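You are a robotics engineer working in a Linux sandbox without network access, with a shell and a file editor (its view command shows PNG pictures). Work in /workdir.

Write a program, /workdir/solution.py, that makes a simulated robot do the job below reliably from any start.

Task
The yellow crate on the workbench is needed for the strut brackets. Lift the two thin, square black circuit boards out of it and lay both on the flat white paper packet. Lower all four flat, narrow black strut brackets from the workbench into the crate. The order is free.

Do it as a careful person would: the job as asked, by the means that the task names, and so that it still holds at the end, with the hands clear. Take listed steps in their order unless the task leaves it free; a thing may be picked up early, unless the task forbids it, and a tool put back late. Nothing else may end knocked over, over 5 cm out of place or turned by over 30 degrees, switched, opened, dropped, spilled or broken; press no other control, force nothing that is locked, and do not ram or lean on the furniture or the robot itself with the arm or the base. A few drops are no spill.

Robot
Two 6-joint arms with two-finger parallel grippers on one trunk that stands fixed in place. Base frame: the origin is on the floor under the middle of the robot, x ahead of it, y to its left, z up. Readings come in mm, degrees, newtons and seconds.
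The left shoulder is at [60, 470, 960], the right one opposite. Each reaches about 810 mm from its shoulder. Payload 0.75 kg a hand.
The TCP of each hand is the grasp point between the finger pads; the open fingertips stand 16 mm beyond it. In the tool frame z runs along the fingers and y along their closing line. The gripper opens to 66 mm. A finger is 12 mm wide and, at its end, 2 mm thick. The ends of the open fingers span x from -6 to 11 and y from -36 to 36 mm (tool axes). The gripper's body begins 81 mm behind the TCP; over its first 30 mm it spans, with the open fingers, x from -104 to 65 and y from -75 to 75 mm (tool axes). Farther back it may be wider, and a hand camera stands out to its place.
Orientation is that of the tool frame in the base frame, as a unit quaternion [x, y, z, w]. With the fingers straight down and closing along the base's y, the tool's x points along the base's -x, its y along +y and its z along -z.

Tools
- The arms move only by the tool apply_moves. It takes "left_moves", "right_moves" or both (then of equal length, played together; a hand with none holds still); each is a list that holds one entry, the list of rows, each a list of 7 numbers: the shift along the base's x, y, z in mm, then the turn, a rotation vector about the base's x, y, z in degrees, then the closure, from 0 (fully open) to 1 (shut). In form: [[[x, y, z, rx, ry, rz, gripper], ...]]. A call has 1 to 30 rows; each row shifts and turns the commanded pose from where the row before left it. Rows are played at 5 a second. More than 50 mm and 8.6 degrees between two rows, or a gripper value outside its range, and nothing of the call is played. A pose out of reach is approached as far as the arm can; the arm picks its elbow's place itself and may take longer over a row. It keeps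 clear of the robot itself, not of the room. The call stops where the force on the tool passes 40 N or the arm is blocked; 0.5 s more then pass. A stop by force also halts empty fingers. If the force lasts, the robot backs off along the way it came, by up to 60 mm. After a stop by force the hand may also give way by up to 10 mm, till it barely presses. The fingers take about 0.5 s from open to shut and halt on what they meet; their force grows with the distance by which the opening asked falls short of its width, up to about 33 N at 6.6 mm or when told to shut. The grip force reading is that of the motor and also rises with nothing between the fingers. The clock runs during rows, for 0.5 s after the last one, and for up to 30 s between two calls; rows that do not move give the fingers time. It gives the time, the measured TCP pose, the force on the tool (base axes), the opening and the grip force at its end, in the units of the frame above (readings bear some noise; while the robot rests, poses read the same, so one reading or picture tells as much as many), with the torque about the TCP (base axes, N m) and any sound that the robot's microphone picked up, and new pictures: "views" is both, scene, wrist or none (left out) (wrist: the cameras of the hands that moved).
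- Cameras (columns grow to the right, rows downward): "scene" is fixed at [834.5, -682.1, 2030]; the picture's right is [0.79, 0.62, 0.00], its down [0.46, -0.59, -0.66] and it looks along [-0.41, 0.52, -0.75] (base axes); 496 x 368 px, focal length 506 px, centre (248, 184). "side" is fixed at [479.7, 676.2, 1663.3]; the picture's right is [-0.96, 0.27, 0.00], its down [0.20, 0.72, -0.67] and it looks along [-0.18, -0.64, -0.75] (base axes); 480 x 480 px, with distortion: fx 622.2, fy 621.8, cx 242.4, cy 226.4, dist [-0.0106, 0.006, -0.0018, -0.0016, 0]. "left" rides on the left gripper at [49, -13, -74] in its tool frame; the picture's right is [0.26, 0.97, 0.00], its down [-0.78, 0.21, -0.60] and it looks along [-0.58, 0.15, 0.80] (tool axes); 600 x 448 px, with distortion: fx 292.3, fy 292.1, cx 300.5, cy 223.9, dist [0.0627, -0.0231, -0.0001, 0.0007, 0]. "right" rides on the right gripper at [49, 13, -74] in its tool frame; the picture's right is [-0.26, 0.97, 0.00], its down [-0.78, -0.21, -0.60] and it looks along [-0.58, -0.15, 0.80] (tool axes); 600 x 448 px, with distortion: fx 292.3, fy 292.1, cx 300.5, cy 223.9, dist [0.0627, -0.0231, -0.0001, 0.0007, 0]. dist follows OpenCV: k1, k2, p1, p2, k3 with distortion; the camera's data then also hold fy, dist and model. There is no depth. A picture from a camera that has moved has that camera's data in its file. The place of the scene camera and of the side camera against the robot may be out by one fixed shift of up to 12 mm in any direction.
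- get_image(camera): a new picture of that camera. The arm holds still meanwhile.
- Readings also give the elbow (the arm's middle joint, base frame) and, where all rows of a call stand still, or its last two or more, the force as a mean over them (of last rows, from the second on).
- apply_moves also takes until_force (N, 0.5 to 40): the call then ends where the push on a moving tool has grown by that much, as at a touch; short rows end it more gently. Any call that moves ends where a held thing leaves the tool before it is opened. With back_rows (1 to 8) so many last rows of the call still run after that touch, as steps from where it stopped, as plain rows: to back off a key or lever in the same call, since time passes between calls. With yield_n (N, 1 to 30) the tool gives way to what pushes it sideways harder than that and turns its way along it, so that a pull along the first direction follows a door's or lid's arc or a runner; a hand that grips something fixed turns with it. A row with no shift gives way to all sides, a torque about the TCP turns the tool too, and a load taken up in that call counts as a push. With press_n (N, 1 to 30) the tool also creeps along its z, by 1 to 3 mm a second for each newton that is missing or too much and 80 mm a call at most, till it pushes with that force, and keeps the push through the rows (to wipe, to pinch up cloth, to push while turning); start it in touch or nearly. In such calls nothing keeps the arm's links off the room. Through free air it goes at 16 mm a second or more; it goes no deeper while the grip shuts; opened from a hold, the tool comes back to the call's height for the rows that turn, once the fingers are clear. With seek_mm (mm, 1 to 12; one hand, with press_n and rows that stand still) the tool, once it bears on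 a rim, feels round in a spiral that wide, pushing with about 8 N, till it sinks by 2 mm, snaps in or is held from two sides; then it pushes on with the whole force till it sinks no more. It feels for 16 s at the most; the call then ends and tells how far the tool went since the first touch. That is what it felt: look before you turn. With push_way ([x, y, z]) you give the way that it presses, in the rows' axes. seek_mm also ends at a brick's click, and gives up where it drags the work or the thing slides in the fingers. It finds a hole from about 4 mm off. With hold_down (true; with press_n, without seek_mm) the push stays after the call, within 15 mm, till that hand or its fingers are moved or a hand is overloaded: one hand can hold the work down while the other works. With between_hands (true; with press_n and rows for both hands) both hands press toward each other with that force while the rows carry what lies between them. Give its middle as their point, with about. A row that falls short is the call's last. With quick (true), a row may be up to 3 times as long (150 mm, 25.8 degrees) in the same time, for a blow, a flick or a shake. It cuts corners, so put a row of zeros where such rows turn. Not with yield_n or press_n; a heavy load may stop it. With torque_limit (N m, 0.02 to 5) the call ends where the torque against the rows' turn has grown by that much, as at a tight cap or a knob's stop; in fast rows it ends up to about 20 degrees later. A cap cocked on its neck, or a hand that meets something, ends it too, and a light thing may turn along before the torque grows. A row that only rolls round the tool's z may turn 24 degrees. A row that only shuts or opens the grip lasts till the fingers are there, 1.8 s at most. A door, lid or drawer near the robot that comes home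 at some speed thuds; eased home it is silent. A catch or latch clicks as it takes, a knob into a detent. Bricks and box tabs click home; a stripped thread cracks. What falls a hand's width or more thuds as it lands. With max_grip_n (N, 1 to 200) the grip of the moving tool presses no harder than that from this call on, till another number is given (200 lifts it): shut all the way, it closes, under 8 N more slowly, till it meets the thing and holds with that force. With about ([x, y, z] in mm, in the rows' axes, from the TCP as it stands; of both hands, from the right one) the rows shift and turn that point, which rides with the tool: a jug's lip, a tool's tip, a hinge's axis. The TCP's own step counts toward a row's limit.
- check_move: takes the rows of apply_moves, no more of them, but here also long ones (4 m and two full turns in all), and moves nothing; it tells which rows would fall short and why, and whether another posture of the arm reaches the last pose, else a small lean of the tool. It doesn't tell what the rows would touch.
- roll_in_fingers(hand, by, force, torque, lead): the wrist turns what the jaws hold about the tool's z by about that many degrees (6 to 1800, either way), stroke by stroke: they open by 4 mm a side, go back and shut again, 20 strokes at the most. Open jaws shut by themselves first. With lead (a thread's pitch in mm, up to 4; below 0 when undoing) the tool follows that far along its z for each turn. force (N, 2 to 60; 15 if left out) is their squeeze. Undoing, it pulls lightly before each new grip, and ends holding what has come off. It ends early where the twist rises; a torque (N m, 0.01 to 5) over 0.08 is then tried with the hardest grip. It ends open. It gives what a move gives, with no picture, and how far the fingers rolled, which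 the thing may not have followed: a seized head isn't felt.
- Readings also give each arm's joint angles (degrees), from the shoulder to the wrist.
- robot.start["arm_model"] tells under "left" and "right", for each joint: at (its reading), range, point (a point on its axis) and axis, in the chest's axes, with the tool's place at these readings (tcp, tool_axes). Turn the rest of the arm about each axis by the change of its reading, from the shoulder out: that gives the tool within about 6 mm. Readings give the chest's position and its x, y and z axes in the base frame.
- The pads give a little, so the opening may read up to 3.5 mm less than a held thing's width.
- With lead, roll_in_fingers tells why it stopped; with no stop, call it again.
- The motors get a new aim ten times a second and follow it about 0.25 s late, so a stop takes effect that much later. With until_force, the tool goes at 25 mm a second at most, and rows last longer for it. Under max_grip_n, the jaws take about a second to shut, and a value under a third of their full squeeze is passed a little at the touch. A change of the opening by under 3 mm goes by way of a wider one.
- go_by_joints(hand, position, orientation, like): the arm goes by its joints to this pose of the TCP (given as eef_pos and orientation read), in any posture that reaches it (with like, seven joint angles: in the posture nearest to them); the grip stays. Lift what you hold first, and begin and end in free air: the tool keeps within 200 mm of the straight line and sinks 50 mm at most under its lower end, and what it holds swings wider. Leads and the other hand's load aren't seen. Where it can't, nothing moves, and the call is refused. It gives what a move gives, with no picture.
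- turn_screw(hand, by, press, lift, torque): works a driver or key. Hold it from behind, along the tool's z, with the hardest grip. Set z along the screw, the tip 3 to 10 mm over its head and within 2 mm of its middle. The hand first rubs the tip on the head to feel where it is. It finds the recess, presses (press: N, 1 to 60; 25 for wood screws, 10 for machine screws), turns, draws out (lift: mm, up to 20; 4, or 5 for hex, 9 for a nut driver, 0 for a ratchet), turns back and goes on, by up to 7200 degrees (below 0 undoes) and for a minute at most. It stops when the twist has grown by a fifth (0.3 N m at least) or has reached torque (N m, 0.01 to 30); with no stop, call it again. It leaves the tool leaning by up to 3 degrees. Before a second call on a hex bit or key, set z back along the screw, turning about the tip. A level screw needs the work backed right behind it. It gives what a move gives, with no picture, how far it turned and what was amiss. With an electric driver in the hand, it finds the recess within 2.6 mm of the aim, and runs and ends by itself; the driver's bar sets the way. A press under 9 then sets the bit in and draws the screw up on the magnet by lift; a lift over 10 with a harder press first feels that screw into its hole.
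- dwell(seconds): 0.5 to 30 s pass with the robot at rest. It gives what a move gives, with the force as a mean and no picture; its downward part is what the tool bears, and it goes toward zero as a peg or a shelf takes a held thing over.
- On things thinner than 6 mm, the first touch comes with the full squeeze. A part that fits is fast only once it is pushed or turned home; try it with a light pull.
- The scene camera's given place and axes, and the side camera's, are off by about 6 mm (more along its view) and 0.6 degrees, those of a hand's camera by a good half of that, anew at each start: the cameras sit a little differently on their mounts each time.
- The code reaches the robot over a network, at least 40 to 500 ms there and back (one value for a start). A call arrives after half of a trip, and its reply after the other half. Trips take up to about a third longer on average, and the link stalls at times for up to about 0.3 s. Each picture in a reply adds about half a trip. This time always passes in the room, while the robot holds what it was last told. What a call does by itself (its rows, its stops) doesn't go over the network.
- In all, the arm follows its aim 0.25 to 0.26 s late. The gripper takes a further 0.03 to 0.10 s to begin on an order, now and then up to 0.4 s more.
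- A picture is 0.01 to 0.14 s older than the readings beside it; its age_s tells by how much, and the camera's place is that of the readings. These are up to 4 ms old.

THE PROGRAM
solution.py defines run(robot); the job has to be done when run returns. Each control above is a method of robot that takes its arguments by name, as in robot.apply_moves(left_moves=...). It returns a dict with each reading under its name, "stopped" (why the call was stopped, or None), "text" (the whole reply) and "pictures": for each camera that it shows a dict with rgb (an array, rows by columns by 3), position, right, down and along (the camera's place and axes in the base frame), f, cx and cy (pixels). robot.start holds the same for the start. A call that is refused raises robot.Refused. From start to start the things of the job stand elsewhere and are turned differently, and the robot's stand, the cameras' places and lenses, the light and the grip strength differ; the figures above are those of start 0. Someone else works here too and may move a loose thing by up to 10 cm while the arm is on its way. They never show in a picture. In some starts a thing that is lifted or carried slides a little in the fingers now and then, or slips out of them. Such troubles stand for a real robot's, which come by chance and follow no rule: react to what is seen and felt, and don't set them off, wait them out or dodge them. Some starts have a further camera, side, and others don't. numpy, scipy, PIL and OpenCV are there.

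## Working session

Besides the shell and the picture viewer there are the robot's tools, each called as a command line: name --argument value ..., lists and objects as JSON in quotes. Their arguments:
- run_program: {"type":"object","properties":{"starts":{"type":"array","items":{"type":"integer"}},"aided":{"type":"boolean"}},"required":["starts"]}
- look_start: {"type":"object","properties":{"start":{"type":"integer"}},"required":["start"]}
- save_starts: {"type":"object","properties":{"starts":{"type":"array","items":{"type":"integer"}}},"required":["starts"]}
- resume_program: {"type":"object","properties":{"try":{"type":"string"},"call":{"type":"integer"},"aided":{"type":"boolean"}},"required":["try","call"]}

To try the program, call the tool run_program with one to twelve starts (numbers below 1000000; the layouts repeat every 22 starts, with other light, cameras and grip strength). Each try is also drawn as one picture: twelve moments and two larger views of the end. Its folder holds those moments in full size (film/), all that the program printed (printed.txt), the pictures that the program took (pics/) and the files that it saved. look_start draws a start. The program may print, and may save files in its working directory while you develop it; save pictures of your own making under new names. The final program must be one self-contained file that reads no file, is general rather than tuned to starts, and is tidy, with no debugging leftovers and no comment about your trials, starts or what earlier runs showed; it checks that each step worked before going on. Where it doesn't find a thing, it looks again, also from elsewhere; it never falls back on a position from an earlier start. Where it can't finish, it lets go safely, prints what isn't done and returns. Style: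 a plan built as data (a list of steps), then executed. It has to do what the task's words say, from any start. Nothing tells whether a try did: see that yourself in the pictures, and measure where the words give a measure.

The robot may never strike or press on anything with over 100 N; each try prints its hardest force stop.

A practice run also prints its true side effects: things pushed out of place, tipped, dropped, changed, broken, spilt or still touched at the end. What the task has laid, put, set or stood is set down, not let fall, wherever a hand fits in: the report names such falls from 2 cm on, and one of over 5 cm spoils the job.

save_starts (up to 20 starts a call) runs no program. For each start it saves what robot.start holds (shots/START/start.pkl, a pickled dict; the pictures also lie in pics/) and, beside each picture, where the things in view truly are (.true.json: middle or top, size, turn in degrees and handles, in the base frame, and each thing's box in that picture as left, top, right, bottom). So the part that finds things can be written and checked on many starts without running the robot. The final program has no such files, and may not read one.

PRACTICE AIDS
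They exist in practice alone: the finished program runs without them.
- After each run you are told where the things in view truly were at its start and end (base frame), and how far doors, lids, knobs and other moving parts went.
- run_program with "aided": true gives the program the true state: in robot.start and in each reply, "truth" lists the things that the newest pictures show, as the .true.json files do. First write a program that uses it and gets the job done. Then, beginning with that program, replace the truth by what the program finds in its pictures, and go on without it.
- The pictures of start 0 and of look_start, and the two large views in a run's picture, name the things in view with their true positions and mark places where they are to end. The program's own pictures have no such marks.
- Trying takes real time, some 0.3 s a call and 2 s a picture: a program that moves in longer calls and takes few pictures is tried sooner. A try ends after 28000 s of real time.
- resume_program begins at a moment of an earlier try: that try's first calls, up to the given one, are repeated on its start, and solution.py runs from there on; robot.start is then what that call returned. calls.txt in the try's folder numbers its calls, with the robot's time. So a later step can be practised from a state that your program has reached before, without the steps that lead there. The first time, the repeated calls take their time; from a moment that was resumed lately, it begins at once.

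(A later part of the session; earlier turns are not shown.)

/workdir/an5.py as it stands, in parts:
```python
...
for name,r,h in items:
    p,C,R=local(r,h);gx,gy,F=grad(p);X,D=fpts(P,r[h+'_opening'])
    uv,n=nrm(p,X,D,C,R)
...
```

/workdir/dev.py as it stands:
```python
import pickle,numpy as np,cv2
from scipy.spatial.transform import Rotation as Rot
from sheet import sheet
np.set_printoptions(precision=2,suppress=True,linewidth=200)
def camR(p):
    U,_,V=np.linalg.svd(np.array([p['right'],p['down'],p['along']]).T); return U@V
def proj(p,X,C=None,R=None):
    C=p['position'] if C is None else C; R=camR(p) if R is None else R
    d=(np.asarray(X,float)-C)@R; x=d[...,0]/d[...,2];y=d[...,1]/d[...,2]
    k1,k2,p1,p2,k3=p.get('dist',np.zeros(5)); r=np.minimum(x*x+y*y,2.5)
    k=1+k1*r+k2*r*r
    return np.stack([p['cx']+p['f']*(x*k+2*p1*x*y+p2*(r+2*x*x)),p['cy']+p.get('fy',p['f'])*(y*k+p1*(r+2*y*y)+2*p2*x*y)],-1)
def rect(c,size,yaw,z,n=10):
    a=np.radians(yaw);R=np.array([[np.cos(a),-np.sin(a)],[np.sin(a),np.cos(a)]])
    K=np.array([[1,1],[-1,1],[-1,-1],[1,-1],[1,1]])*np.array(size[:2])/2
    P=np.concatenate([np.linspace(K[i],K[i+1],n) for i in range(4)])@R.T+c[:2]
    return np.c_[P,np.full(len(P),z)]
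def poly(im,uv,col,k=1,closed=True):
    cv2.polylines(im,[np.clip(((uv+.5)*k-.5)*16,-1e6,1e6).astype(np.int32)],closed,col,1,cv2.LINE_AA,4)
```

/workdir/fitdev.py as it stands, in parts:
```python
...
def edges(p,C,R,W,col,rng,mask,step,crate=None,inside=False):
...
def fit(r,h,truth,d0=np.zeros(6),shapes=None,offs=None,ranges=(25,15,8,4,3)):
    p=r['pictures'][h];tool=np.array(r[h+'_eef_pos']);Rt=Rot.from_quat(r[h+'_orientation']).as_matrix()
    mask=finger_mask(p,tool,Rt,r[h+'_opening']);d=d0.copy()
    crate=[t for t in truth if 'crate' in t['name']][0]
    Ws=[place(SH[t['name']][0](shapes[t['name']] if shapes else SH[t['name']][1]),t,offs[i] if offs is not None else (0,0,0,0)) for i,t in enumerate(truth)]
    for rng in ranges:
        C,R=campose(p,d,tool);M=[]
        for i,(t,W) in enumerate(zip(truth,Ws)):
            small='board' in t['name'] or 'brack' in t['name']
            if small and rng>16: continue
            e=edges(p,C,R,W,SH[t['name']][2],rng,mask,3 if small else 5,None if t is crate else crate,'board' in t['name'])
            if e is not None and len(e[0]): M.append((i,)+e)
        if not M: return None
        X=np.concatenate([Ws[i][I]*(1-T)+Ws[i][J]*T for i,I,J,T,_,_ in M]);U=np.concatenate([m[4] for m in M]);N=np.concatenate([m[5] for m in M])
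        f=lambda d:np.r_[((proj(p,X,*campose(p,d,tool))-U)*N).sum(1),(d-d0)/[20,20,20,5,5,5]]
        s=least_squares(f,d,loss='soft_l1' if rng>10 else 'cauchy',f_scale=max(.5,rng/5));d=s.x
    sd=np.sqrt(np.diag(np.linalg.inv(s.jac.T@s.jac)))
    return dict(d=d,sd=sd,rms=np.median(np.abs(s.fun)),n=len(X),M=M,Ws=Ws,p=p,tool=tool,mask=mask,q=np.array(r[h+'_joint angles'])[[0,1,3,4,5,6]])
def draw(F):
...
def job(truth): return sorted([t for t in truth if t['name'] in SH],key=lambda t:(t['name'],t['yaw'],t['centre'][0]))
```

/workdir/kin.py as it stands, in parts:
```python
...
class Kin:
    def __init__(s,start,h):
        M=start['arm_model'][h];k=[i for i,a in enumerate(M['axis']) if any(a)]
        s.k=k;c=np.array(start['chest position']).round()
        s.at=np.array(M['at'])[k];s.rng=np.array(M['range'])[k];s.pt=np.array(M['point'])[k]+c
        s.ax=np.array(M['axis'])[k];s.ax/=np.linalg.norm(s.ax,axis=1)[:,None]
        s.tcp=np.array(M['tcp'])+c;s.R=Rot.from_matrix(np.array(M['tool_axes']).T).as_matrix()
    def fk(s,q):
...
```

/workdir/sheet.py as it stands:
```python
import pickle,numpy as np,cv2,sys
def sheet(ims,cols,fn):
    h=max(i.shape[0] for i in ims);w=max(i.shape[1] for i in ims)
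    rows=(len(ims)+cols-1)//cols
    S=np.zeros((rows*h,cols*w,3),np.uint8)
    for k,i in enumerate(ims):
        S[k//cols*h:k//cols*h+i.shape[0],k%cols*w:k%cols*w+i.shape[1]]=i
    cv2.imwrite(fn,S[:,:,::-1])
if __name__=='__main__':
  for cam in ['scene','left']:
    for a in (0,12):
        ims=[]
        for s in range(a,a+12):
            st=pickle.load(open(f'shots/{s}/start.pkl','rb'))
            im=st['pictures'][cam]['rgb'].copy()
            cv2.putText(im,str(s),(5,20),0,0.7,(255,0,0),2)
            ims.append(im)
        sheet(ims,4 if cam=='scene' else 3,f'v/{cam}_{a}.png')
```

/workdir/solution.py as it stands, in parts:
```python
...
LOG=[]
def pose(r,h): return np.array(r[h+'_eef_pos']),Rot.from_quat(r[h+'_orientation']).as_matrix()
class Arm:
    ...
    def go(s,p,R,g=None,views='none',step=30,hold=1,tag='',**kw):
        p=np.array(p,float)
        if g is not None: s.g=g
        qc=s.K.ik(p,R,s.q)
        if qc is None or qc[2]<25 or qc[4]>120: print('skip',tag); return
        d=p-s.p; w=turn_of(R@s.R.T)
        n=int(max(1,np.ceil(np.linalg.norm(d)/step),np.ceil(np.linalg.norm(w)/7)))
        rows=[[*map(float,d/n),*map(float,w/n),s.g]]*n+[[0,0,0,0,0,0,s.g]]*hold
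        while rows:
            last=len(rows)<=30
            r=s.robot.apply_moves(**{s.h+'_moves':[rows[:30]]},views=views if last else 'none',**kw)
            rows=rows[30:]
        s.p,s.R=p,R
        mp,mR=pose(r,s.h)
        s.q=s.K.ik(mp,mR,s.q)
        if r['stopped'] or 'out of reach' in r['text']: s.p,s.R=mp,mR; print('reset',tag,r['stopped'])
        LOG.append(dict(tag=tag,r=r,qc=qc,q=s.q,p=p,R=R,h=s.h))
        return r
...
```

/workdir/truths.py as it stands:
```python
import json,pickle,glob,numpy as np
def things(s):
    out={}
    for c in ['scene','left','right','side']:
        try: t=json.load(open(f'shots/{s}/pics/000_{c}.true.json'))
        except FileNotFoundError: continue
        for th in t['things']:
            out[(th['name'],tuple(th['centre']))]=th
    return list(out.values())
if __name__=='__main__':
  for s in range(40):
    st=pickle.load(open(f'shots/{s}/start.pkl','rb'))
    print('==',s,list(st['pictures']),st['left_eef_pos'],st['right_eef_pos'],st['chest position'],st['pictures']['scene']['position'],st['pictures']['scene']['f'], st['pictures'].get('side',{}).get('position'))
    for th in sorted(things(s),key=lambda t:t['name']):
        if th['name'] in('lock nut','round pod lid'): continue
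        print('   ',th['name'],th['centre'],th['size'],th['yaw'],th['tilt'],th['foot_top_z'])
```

View /workdir/v/a.png

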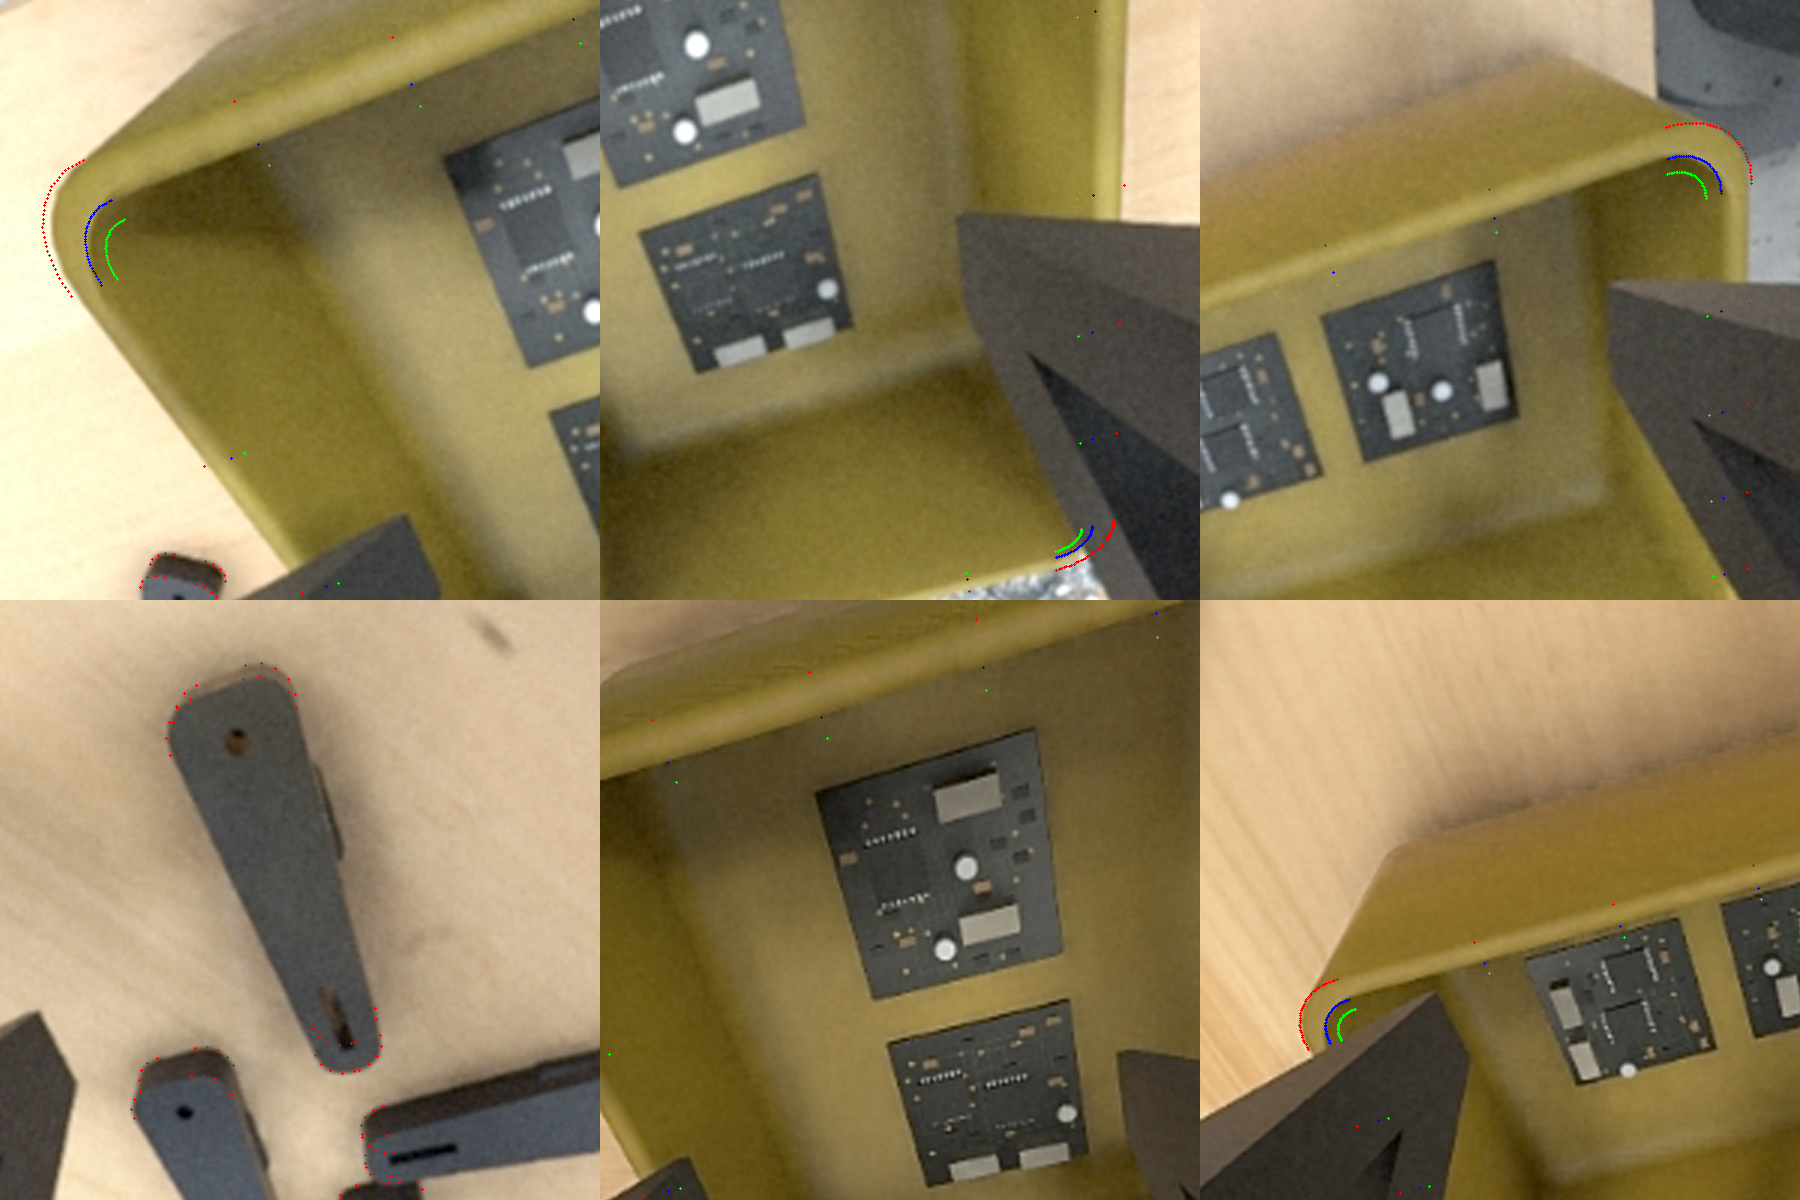

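```bash
cd /workdir; cat > an6.py <<'EOF'
from fitdev import *
from truths import things
rows={k:[] for k in['wood','packet','bracket','crate','board']}
tiles=[]
for s in range(40):
    st=pickle.load(open(f'shots/{s}/start.pkl','rb'));T=job(things(s))
    if len(T)<8: print('few',s,len(T));continue
    for c,p in st['pictures'].items():
        if c in('left','right') and (c=='left')!=(s%22==0): continue
        def at(X):
            u=proj(p,X).round().astype(int).reshape(-1,2);h,w=p['rgb'].shape[:2]
            u=u[(u[:,0]>0)&(u[:,0]<w)&(u[:,1]>0)&(u[:,1]<h)];return p['rgb'][u[:,1],u[:,0]].astype(float)
        g=np.stack(np.meshgrid(np.linspace(-1,1,15),np.linspace(-1,1,15),[0]),-1).reshape(-1,3)
        b=np.mean([t['centre'] for t in T[2:6]],0)
        w=at(b+g*70);w=np.median(w[w[:,0]>np.percentile(w[:,0],40)],0)
        pk=at(np.array(T[6]['centre'])+g*25);pk=np.median(pk,0) if len(pk) else w*np.nan
        k=at(b+g*45);k=np.percentile(k,6,axis=0)
        cr=at(np.array(T[7]['centre'])+g*45);cr=cr[cr[:,2]<.55*cr[:,1]];cr=np.median(cr,0) if len(cr)>10 else w*np.nan
        for n,v in zip(rows,(w,pk,k,cr)): rows[n].append(v)
        tiles.append((s,c))
for n in list(rows)[:4]:
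    v=np.array(rows[n]);w=np.array(rows['wood'])
    print(n);print('  rgb',np.nanpercentile(v,[1,10,50,90,99],axis=0).round().tolist())
    for nm,x in(('g/r',v[:,1]/v[:,0]),('b/g',v[:,2]/v[:,1]),('b/r',v[:,2]/v[:,0]),('g/wood',v[:,1]/w[:,1]),('b/r - wood',v[:,2]/v[:,0]-w[:,2]/w[:,0])): print('  ',nm,np.nanpercentile(x,[0,2,10,50,90,98,100]))
w=np.array(rows['wood']);o=np.argsort(w[:,2]/w[:,0]);print([(tiles[i],w[i].tolist()) for i in list(o[:3])+list(o[-4:])])
ims=[]
for i in list(o[:3])+list(o[-3:])+list(np.argsort(w[:,1])[:2]):
    ims.append(pickle.load(open(f'shots/{tiles[i][0]}/start.pkl','rb'))['pictures'][tiles[i][1]]['rgb'][:400,:480])
sheet(ims,4,'v/a.png')
EOF
python3 an6.py
```

```text
wood
  rgb [[191.0, 154.0, 112.0], [216.0, 174.0, 128.0], [236.0, 194.0, 144.0], [254.0, 222.0, 170.0], [255.0, 241.0, 190.0]]
   g/r [0.73 0.77 0.79 0.83 0.89 0.94 1.  ]
   b/g [0.67 0.68 0.7  0.74 0.79 0.82 0.83]
   b/r [0.51 0.54 0.55 0.62 0.7  0.75 0.83]
   g/wood [1. 1. 1. 1. 1. 1. 1.]
   b/r - wood [0. 0. 0. 0. 0. 0. 0.]
packet
  rgb [[115.0, 120.0, 127.0], [201.0, 206.0, 212.0], [223.0, 228.0, 235.0], [247.0, 254.0, 255.0], [255.0, 255.0, 255.0]]
   g/r [0.9  0.96 0.98 1.02 1.06 1.09 1.1 ]
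   b/g [0.92 0.96 0.99 1.02 1.06 1.08 1.09]
   b/r [0.83 0.94 0.98 1.04 1.12 1.15 1.19]
   g/wood [0.14 1.05 1.11 1.16 1.21 1.22 1.33]
   b/r - wood [0.21 0.25 0.35 0.43 0.49 0.52 0.54]
bracket
  rgb [[28.0, 16.0, 7.0], [37.0, 26.0, 17.0], [49.0, 40.0, 30.0], [63.0, 54.0, 45.0], [72.0, 65.0, 58.0]]
   g/r [0.54 0.58 0.68 0.83 0.94 0.97 1.01]
   b/g [0.29 0.43 0.57 0.78 0.91 0.97 1.01]
   b/r [0.16 0.29 0.42 0.63 0.82 0.93 0.97]
   g/wood [0.08 0.1  0.15 0.21 0.26 0.29 0.31]
   b/r - wood [-0.49 -0.4  -0.18  0.01  0.17  0.26  0.35]
crate
  rgb [[86.0, 67.0, 18.0], [96.0, 76.0, 23.0], [111.0, 87.0, 30.0], [131.0, 101.0, 42.0], [146.0, 115.0, 50.0]]
   g/r [0.68 0.72 0.74 0.79 0.83 0.86 0.87]
   b/g [0.25 0.26 0.28 0.35 0.45 0.5  0.51]
   b/r [0.18 0.21 0.22 0.27 0.36 0.41 0.44]
   g/wood [0.36 0.38 0.41 0.45 0.49 0.53 0.58]
   b/r - wood [-0.54 -0.48 -0.43 -0.34 -0.25 -0.22 -0.16]
[((13, 'right'), [228.0, 167.0, 117.0]), ((4, 'side'), [245.0, 193.0, 131.0]), ((4, 'right'), [227.0, 181.0, 122.0]), ((31, 'right'), [255.0, 253.0, 191.0]), ((9, 'scene'), [249.5, 228.0, 187.0]), ((29, 'side'), [253.0, 235.0, 191.0]), ((25, 'side'), [220.0, 220.0, 183.0])]
```

View /workdir/v/a.png

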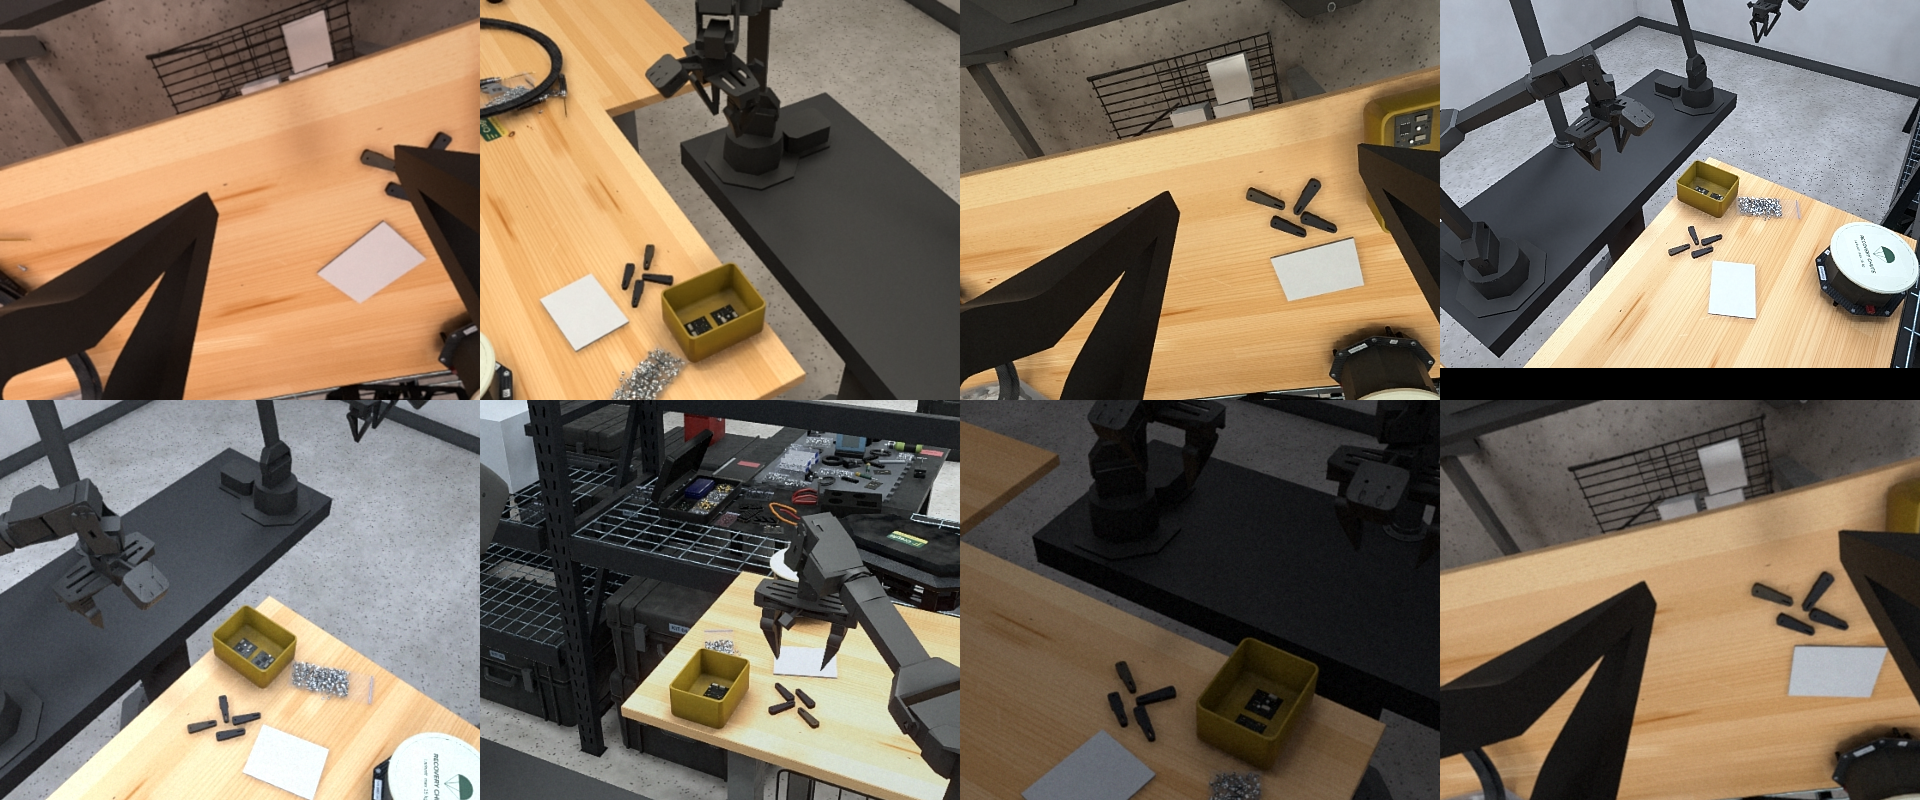

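```bash
cd /workdir; python3 - <<'EOF'
from dev import *
for s in [4]:
    L=pickle.load(open(f'runs/004_start{s}/log.pkl','rb'))[1:]
    q=np.array([l['q'] for l in L]);qc=np.array([l['qc'] for l in L])
    for i in list(range(1,40))+list(range(len(L)-27,len(L),2)):
        l=L[i];print(l['tag'].ljust(5),'dc',(qc[i]-qc[i-1])[[1,2,4]].round(1),'dq',(q[i]-q[i-1])[[1,2,4]].round(1),'e',(qc[i]-q[i]).round(1),'dp',(l['r']['right_eef_pos']-l['p']).round(0))
for s in [1,4,15]:
    L=pickle.load(open(f'runs/004_start{s}/log.pkl','rb'))[16:]
    q=np.array([l['q'] for l in L]);qc=np.array([l['qc'] for l in L]);dq=np.diff(q,axis=0);e=(qc-q)[1:]
    for j in (2,4):
        m=np.abs(dq[:,j])>.25
        A=np.c_[np.ones(m.sum()),np.sign(dq[m,j]),e[m,1],dq[m,j],q[1:][m,2]-q[:,2].mean()];c=np.linalg.lstsq(A,e[m,j],rcond=None)[0];print(s,j,c,np.std(A@c-e[m,j]))
EOF
```

```text
b     dc [ 7.2 -3.8 -2.6] dq [ 7.5 -3.2 -2.6] e [ 0.2  0.7 -1.3 -0.3  0.1  0.2] dp [-3. -4. -2.]
c     dc [ 12.6 -15.    5.4] dq [ 12.4 -14.6   5. ] e [-0.1  0.9 -1.6 -0.1  0.6  0.2] dp [-3. -3. -1.]
d     dc [ 1.4  5.5 -7. ] dq [ 1.4  4.7 -6.8] e [-0.3  0.9 -0.9  0.2  0.4 -0.1] dp [-3. -1.  3.]
e     dc [-0.2 -4.   9.8] dq [ 0.6 -4.5 10.7] e [ 0.3  0.1 -0.5 -0.9 -0.5  0.1] dp [-2. -2. -2.]
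f     dc [-11.5  13.8  -7.1] dq [-10.1  13.9  -7.7] e [ 0.1 -1.4 -0.5 -0.8  0.   0.4] dp [ -1.   2. -14.]
g     dc [-1.9  8.3 -1.5] dq [-2.   8.  -1.2] e [-0.  -1.3 -0.3 -0.8 -0.3  0.1] dp [ -2.   2. -11.]
h     dc [  2.2   9.5 -11.7] dq [  0.1   9.6 -11.6] e [ 0.2  0.7 -0.4 -0.8 -0.4  0.6] dp [-3. -1.  4.]
h2    dc [-12.5  20.3 -24.6] dq [-10.6  20.  -24.3] e [ 0.3 -1.2 -0.1 -0.8 -0.8  0.9] dp [-3. -1. -9.]
h3    dc [  6.3 -10.1  17.9] dq [ 4.6 -9.1 16.6] e [-0.1  0.6 -1.1  0.4  0.5  0.1] dp [-3. -2. -2.]
i     dc [-3.1 -9.7 12.6] dq [ -1.1 -10.2  12.9] e [-0.4 -1.4 -0.6  0.5  0.2 -0.3] dp [ -1.   0. -13.]
j     dc [  5.8 -12.7  -5.2] dq [  3.8 -12.   -5.4] e [ 0.2  0.7 -1.4 -0.8  0.5  0.3] dp [-4. -1. -3.]
k     dc [  8.6   3.4 -21.9] dq [  8.4   2.9 -21.6] e [ 0.2  0.8 -1.  -1.   0.1  0.8] dp [-4. -1.  2.]
l     dc [-21.7   2.4  44.3] dq [-19.8   1.8  44.4] e [ 0.2 -1.1 -0.3 -0.5 -0.   0.1] dp [ 1.  2. -8.]
m     dc [ 22.4 -18.2  -9.1] dq [ 21.1 -17.8  -9.4] e [ 0.1  0.2 -0.7 -0.3  0.2  0. ] dp [-2. -1. -2.]
fr    dc [-0.2  0.8 -0.5] dq [-0.   0.1 -0.4] e [-0.1 -0.   0.1  0.   0.2  0. ] dp [-0.  2.  1.]
fr    dc [ 0.2 -0.3 -0.2] dq [ 0.   0.  -0.1] e [-0.   0.1 -0.1 -0.   0.1 -0. ] dp [-1.  0.  0.]
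fr    dc [-0.1 -0.4 -0.1] dq [ 0.   0.  -0.7] e [-0.4  0.  -0.5  0.   0.7 -0.3] dp [-2.  2. -2.]
fr    dc [ 0.2  0.1 -0.2] dq [ 0.1 -0.2  0.1] e [-0.2  0.1 -0.3  0.1  0.4  0. ] dp [-1.  1. -0.]
fr    dc [-0.  -0.1 -0. ] dq [-0.   0.  -0.1] e [ 0.   0.1 -0.4 -0.4  0.5  0.1] dp [-1.  1. -2.]
fr    dc [-0.1  0.1  0.3] dq [0.  0.  0.2] e [-0.3 -0.  -0.4  0.1  0.6 -0. ] dp [-1.  2. -2.]
fr    dc [-0.1  0.3 -0.4] dq [-0.   0.6 -0.5] e [-0.2 -0.  -0.7  0.2  0.6 -0.1] dp [-1.  1. -4.]
fr    dc [0.1 0.1 0.9] dq [-0.   0.4  0.4] e [ 0.1  0.1 -0.9 -0.1  1.   0.4] dp [ 0.  0. -4.]
fr    dc [0.7 0.4 0. ] dq [ 0.1  0.4 -0. ] e [ 0.   0.8 -0.9 -0.1  1.   0.1] dp [-0. -0.  1.]
fr    dc [ 0.   0.3 -1.8] dq [ 0.3  0.1 -1.2] e [-0.3  0.4 -0.7  0.3  0.4 -0.3] dp [-2. -0.  0.]
fr    dc [-0.9  1.6  0.9] dq [-0.   1.8  0.3] e [-0.2 -0.5 -0.9  0.   1.1 -0.1] dp [-0.  2. -8.]
fr    dc [0.8 0.1 0.3] dq [0.  0.  0.4] e [ 0.   0.3 -0.8 -0.3  0.9  0. ] dp [-1.  0. -2.]
fr    dc [-0.6  1.2 -0.9] dq [-0.   1.4 -0.8] e [ 0.1 -0.2 -1.  -0.2  0.9  0. ] dp [-0. -0. -7.]
fr    dc [ 0.2 -3.   0.3] dq [-0.  -2.7  0.5] e [-0.2 -0.1 -1.3  0.2  0.7 -0. ] dp [-2. -1. -8.]
fr    dc [ 0.9 -0.6  0.7] dq [ 0.2 -0.6  0.5] e [-0.   0.6 -1.3 -0.2  0.9  0.2] dp [-2. -1. -2.]
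fr    dc [-1.2 -3.4  2. ] dq [-0.1 -3.5  2.1] e [-0.  -0.5 -1.2  0.   0.8  0.2] dp [ -0.  -0. -10.]
fr    dc [-1.6  3.  -3.1] dq [-0.4  1.7 -2.1] e [-0.2 -1.7  0.1  0.1 -0.2  0.2] dp [  1.   3. -14.]
fr    dc [ 1.  -1.4  0.1] dq [-0.2  0.1 -0.7] e [-0.3 -0.6 -1.4  0.4  0.6 -0.2] dp [ -1.  -0. -12.]
fr    dc [-1.   4.   3.5] dq [0.  2.3 3.7] e [-0.1 -1.6  0.2  0.4  0.5  0.1] dp [  3.   3. -11.]
fr    dc [ 1.7 -0.4 -1. ] dq [ 0.1  0.2 -0.9] e [ 0.  -0.  -0.4 -0.1  0.4 -0.1] dp [-0.  0. -2.]
fr    dc [ 0.4 -1.9 -4.2] dq [ 0.  -1.  -4.3] e [-0.3  0.4 -1.2  0.1  0.4 -0.2] dp [-3. -1. -4.]
fr    dc [ 1.9 -0.   6. ] dq [ 1.9 -0.4  5.7] e [-0.3  0.4 -0.9  0.4  0.8 -0.1] dp [-1. -0. -1.]
fr    dc [-2.4 -0.5 -3.3] dq [-0.1 -0.6 -2.8] e [-0.2 -1.9 -0.8  0.3  0.2 -0.4] dp [  0.   1. -20.]
fr    dc [ 0.  -0.1  0.1] dq [-0.1 -0.2 -0. ] e [-0.2 -1.8 -0.6  0.   0.4 -0.3] dp [ -0.   2. -19.]
fr    dc [-0.  -0.2  0.3] dq [-0.1 -0.   0. ] e [-0.1 -1.8 -0.8 -0.2  0.7  0. ] dp [ -0.   3. -19.]
up    dc [ 0.1 -0.9  0.8] dq [ 0.  -0.3  0.8] e [-0.2 -0.2 -1.5  0.   1.2  0.1] dp [ -1.   1. -10.]
up    dc [ 0.1 -0.9  0.8] dq [-0.1 -1.   0.8] e [-0.2 -0.  -1.3  0.1  1.2 -0.1] dp [-1.  1. -7.]
up    dc [ 0.1 -1.   0.9] dq [-0.  -0.9  0.8] e [-0.1  0.3 -1.3  0.1  1.2 -0. ] dp [-1.  1. -4.]
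up    dc [ 0.2 -1.1  0.9] dq [ 0.  -1.   0.8] e [-0.1  0.5 -1.4  0.1  1.2  0.1] dp [-1.  0. -3.]
up    dc [ 0.2 -1.1  0.9] dq [ 0.1 -0.9  0.7] e [-0.1  0.6 -1.6  0.1  1.4  0.1] dp [-1.  0. -3.]
up    dc [ 0.3 -1.2  0.9] dq [ 0.2 -1.   0.7] e [-0.1  0.6 -1.7  0.1  1.5  0. ] dp [-1.  1. -4.]
dn    dc [-0.3  1.3 -1. ] dq [-0.   0.7 -0.7] e [-0.2  0.2 -1.1  0.1  1.2 -0. ] dp [ 0.  2. -3.]
dn    dc [-0.2  1.2 -0.9] dq [ 0.   1.1 -1. ] e [-0.1 -0.4 -0.7  0.1  1.  -0.2] dp [ 1.  3. -7.]
dn    dc [-0.2  1.1 -0.9] dq [-0.1  1.3 -1.1] e [-0.1 -0.7 -1.  -0.   1.2 -0.2] dp [  1.   3. -11.]
dn    dc [-0.2  1.  -0.9] dq [ 0.   0.8 -0.8] e [-0.1 -1.1 -0.9 -0.   1.2 -0.2] dp [  2.   3. -14.]
dn    dc [-0.1  1.  -0.8] dq [-0.   0.6 -0.6] e [-0.1 -1.3 -0.7  0.   1.  -0.2] dp [  2.   3. -15.]
dn    dc [-0.1  0.9 -0.8] dq [-0.1  1.1 -0.9] e [-0.1 -1.5 -0.6 -0.1  1.  -0.2] dp [  2.   3. -16.]
still dc [-0.  0. -0.] dq [-0.  0.  0.] e [-0.1 -1.4 -0.8  0.   0.9 -0.2] dp [  1.   3. -16.]
still dc [ 0. -0.  0.] dq [-0.  0.  0.] e [-0.1 -1.3 -0.9 -0.1  1.  -0.2] dp [  1.   2. -16.]
1 2 [-1.38  0.41 -0.16 -0.08  0.05] 0.2691242996306177
1 4 [ 1.03  0.07  0.09  0.06 -0.03] 0.21375425986163074
4 2 [-1.    0.2  -0.23  0.04  0.01] 0.356105783214083
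4 4 [ 0.85  0.04  0.11  0.04 -0.04] 0.2588541752462661
15 2 [-0.65  0.4  -0.08  0.01  0.  ] 0.22957969639113096
15 4 [ 0.65  0.22  0.    0.04 -0.  ] 0.2040886476558496
```

```bash
mkdir -p /workdir/src; cd /workdir/src; cat > a_geometry.py <<'EOF'
"""Lay the crate's two circuit boards on the paper packet, then lower the four brackets into it.

The fixed cameras tell roughly where things are. The hand camera then fits the known outlines of
the things, which gives their places against the fingers and also the arm's own pose error.
Lengths are in mm, angles in degrees. A hand pose is (x, y, z, yaw, lean, roll) of the middle of
the fingertips; lean turns about the closing line, so that both tips stay at one height.
"""
from dataclasses import dataclass
from typing import Callable, NamedTuple

import cv2
import numpy as np
from scipy.ndimage import map_coordinates
from scipy.spatial.transform import Rotation

# ---------------------------------------------------------------------------------- geometry

BENCH_Z = 900.0
UP = np.array([0.0, 0.0, 1.0])
FINGERS_DOWN = np.diag([-1.0, 1.0, -1.0])


class Setback(Exception):
    """A step did not work this time; it may be tried again."""


def turn(rotation_vector):
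    return Rotation.from_rotvec(rotation_vector, degrees=True).as_matrix()


def turn_of(matrix):
    return Rotation.from_matrix(matrix).as_rotvec(degrees=True)


def wrap(angle, period=360.0):
    return (angle + period / 2) % period - period / 2


def heading(yaw):
    return np.stack([np.cos(np.radians(yaw)), np.sin(np.radians(yaw))], axis=-1)


def ramp(value, zero, one):
    return np.clip((value - zero) / (one - zero), 0.0, 1.0)


def axes_of(pose):
    """The tool's axes (as columns) for one hand pose or many."""
    angles = np.asarray(pose)[..., 3:] * [1, -1, 1]
    return Rotation.from_euler("ZYX", angles, degrees=True).as_matrix() @ FINGERS_DOWN


def rounded_outline(length, width, radius, narrow_width=None):
    """Corner points of a rounded rectangle; its end at -x may be narrower."""
    corners = []
    for quarter, (sx, sy) in enumerate([(1, 1), (-1, 1), (-1, -1), (1, -1)]):
        across = narrow_width if narrow_width and sx < 0 else width
        arc = radius * heading(90 * quarter + np.linspace(0, 90, 5 if radius else 1))
        corners.append(arc + [sx * (length / 2 - radius), sy * (across / 2 - radius)])
    return np.concatenate(corners)


def along_outline(outline, spacing):
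    """Evenly spaced points on a closed outline."""
    closed = np.vstack([outline, outline[:1]])
    run = np.r_[0, np.cumsum(np.linalg.norm(np.diff(closed, axis=0), axis=1))]
    at = np.arange(0, run[-1], spacing)
    return np.stack([np.interp(at, run, column) for column in closed.T], axis=1)


def at_heights(outline, *heights):
    return np.concatenate([np.c_[outline, np.full(len(outline), z)] for z in heights])


def grid(xs, ys):
    return np.stack(np.meshgrid(xs, ys), axis=-1)


# ------------------------------------------------------------------------------------ things

@dataclass(eq=False)
class Kind:
    name: str
    count: int
    outline: np.ndarray
    height: float
    symmetry: float          # the smallest turn that maps the outline onto itself
    cell: float              # size of a cell of the top view in which it is searched

    @property
    def half(self):
        return self.outline.max(axis=0)

    @property
    def corners(self):
        return at_heights(self.outline, 0.0, self.height)


CRATE = Kind("crate", 1, rounded_outline(139.8, 109.6, 11), 70.0, 180, 2.0)
PACKET = Kind("packet", 1, rounded_outline(129.6, 99.7, 0), 4.7, 180, 2.0)
BOARD = Kind("board", 2, rounded_outline(40, 40, 0), 1.5, 90, 1.0)
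BRACKET = Kind("bracket", 4, rounded_outline(56, 16.4, 4.9, 10.5), 8.5, 360, 1.0)
KINDS = (CRATE, PACKET, BOARD, BRACKET)
CRATE_INSIDE = CRATE.half - 3.0
CRATE_FLOOR = 4.7
RIM_Z = BENCH_Z + CRATE.height


class Thing:
    """One thing of the job. Its place (x, y, yaw) is a part of the world's estimate."""

    def __init__(self, world, kind, slot):
        self.world, self.kind, self.slot = world, kind, slot
        self.known = False       # its place is known
        self.in_sight = False    # the newest hand picture showed it

    @property
    def place(self):
        return self.world.mean[self.slot]

    @property
    def xy(self):
        return self.place[:2].copy()

    @property
    def base(self):
        return BENCH_Z if self.kind in (CRATE, PACKET) else self.world.ground(self.xy)

    def to_world(self, points):
        return points @ turn(UP * self.place[2]).T + [*self.xy, self.base]

    def to_local(self, points):
        return (points - [*self.xy, self.base]) @ turn(UP * self.place[2])

    def margin(self, xy):
        """How far points lie inside its outline; below zero outside."""
        local = (np.asarray(xy)[..., :2] - self.xy) @ turn(UP * self.place[2])[:2, :2]
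        return (self.kind.half - np.abs(local)).min(axis=-1)

    def lies_on(self, other, margin=0.0):
        corners = self.to_world(self.kind.corners)
        return self.known and other.known and other.margin(corners).min() > margin


# -------------------------------------------------------------------------------------- hand

TIP = np.array([2.8, 0.0, 16.0])     # middle of the fingertips in the tool frame
FULL_OPENING = 66.0
FINGER_LENGTH = 97.0
# A finger's section at distances from its tip: its two sides, and its back beyond the opening.
FINGER_DEPTHS = (0.0, 48.0, 60.0, 72.0, FINGER_LENGTH)
FINGER_LOW_X = (-4.8, -22.6, -27.0, -31.5, -31.5)
FINGER_HIGH_X = (4.8, 21.0, 25.0, 25.0, 25.0)
FINGER_BACK = (2.5, 24.0, 24.0, 24.0, 24.0)
HAND_BOXES = (((-32, -75, -200), (28, 75, -FINGER_LENGTH)),      # slide rail
              ((25, -28, -112), (67, 28, -84)),                  # camera
              ((-120, -30, -170), (-30, 30, -116)))              # mount opposite the camera


def finger_hull(side, opening, margin, length=FINGER_LENGTH):
    """Corner points of one finger in the hand's frame, grown by a margin."""
    points = []
    for depth in (-margin, *[d for d in FINGER_DEPTHS[1:] if d < length], length):
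        low, high, back = (np.interp(depth, FINGER_DEPTHS, profile)
                           for profile in (FINGER_LOW_X, FINGER_HIGH_X, FINGER_BACK))
        points += [(x, side * (opening / 2 + y), -depth)
                   for x in (low - margin, high + margin) for y in (-margin, back + margin)]
    return np.array(points)


def fingertip_edges(opening):
    """Points on the outline of both fingertips as the hand camera sees them, each with the
    direction of its edge and a direction into the finger."""
    points, directions, inward = [], [], []
    for side in (-1, 1):
        mirror = np.array([1, side, 1])
        for start, direction, steps in (((4.8, 0, 0), (-1, 0, 0), np.linspace(1.5, 8, 10)),
                                        ((4.8, 3.3, 0), (0.2, 0.45, -1), np.linspace(2, 22, 10)),
                                        ((-4.7, 0, 0), (-0.37, 0.1, -1), np.linspace(2, 22, 10))):
            line = np.array(start) + steps[:, None] * direction
            points.append((line + [0, opening / 2, 0]) * mirror)
            directions.append(np.tile(direction * mirror, (len(steps), 1)))
            inward.append((np.array([0, 3, -14]) - line) * mirror)
    return tuple(np.concatenate(part).astype(float) for part in (points, directions, inward))


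def hand_distance(points, opening):
    """Distance of points, given in the hand's frame, from the hand and the gap of its jaws."""
    x, across, depth = points[..., 0], np.abs(points[..., 1]), -points[..., 2]
    distance = np.maximum.reduce([np.interp(depth, FINGER_DEPTHS, FINGER_LOW_X) - x,
                                  x - np.interp(depth, FINGER_DEPTHS, FINGER_HIGH_X),
                                  across - opening / 2 - np.interp(depth, FINGER_DEPTHS, FINGER_BACK),
                                  -depth])
    for low, high in HAND_BOXES:
        distance = np.minimum(distance, np.maximum(low - points, points - high).max(axis=-1))
    return distance

EOF
cat > b_vision.py <<'EOF'

# ------------------------------------------------------------------------------------ vision

# Colour weights that are higher on a thing than on what surrounds it.
DARKER, GREYER, YELLOWER, BLUER = (-0.5, -0.5, 0), (-0.5, -0.5, 1), (0, 1, -1.6), (-1, 0, 1)


class Match(NamedTuple):
    place: np.ndarray
    quality: float       # 1 where all that is in view looks as it should
    in_view: float       # the share of the thing and its border that is in view


class View:
    """One picture, the place of its camera, and what each pixel looks like."""

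    def __init__(self, picture):
        self.rgb = picture["rgb"].astype(np.float32)
        self.eye = np.array(picture["position"], float)
        self.axes = Rotation.from_matrix(
            np.array([picture["right"], picture["down"], picture["along"]]).T).as_matrix()
        self.focal = np.array([picture["f"], picture.get("fy", picture["f"])])
        self.centre = np.array([picture["cx"], picture["cy"]])
        self.lens = picture.get("dist", np.zeros(5))
        self.free = np.ones(self.rgb.shape[:2], np.float32)

        red, green, blue = cv2.split(cv2.GaussianBlur(self.rgb, (0, 0), 0.7) + 2)
        blueness = blue / green
        wooden = (blueness > 0.62) & (blue < 0.8 * red) & (green > 0.68 * red) & (green > 70)
        self.level = np.median(green[wooden]) if wooden.mean() > 0.02 else 190.0
        light = green / self.level
        self.yellow = (ramp(blueness, 0.64, 0.52) * ramp(green / red, 0.6, 0.68)
                       * ramp(light, 0.05, 0.1) * ramp(light, 1.0, 0.8))
        self.white = ramp(blue / red, 0.8, 0.9) * ramp(light, 0.4, 0.55)
        self.wood = ramp(blue / red, 0.9, 0.8) * ramp(light, 0.36, 0.52) * (1 - self.yellow)
        self.dark = ramp(light, 0.56, 0.38) * (1 - self.yellow)
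        self.grey = ramp(blueness, 0.62, 0.82)

    def depth(self, points):
        return (points - self.eye) @ self.axes[:, 2]

    def project(self, points):
        local = (points - self.eye) @ self.axes
        flat = local[..., :2] / np.maximum(local[..., 2:], 3.0)
        x, y = flat[..., 0], flat[..., 1]
        k1, k2, p1, p2, k3 = self.lens
        r2 = np.minimum(x * x + y * y, 2.5)
        skew = np.stack([2 * p1 * x * y + p2 * (r2 + 2 * x * x),
                         2 * p2 * x * y + p1 * (r2 + 2 * y * y)], axis=-1)
        scale = 1 + r2 * (k1 + r2 * (k2 + r2 * k3))
        return (flat * scale[..., None] + np.clip(skew, -0.05, 0.05)) * self.focal + self.centre

    def blank_out(self, points):
        """Ignore the part of the picture that a convex body covers."""
        pixels = np.clip(self.project(points), -2e4, 2e4).astype(np.int32)
        cv2.fillConvexPoly(self.free, cv2.convexHull(pixels), 0.0)

    def behind_crate(self, points, crate):
        """Which points, in the crate or around it, its walls hide."""
        if not crate.known:
            return np.zeros(points.shape[:-1], bool)
        start = crate.to_local(points)
        ray = crate.to_local(self.eye) - start + 1e-9
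        at_rim = start + ray * ((CRATE.height - start[..., 2]) / ray[..., 2])[..., None]
        near = (np.r_[-CRATE.half - 3, -5] - start) / ray
        far = (np.r_[CRATE.half + 3, CRATE.height + 2] - start) / ray
        enter, leave = np.minimum(near, far).max(axis=-1), np.maximum(near, far).min(axis=-1)
        return np.where((np.abs(start[..., :2]) < CRATE_INSIDE).all(axis=-1),
                        (np.abs(at_rim[..., :2]) > CRATE_INSIDE - 1.5).any(axis=-1),
                        (enter < leave) & (leave > 0))

    def top_view(self, kind, points, world):
        """For points on a plane: do they look like the kind, like its surroundings, and are
        they in view at all?"""
        pixels = np.clip(self.project(points), -9, 9999).astype(np.float32)

        def sample(layer):
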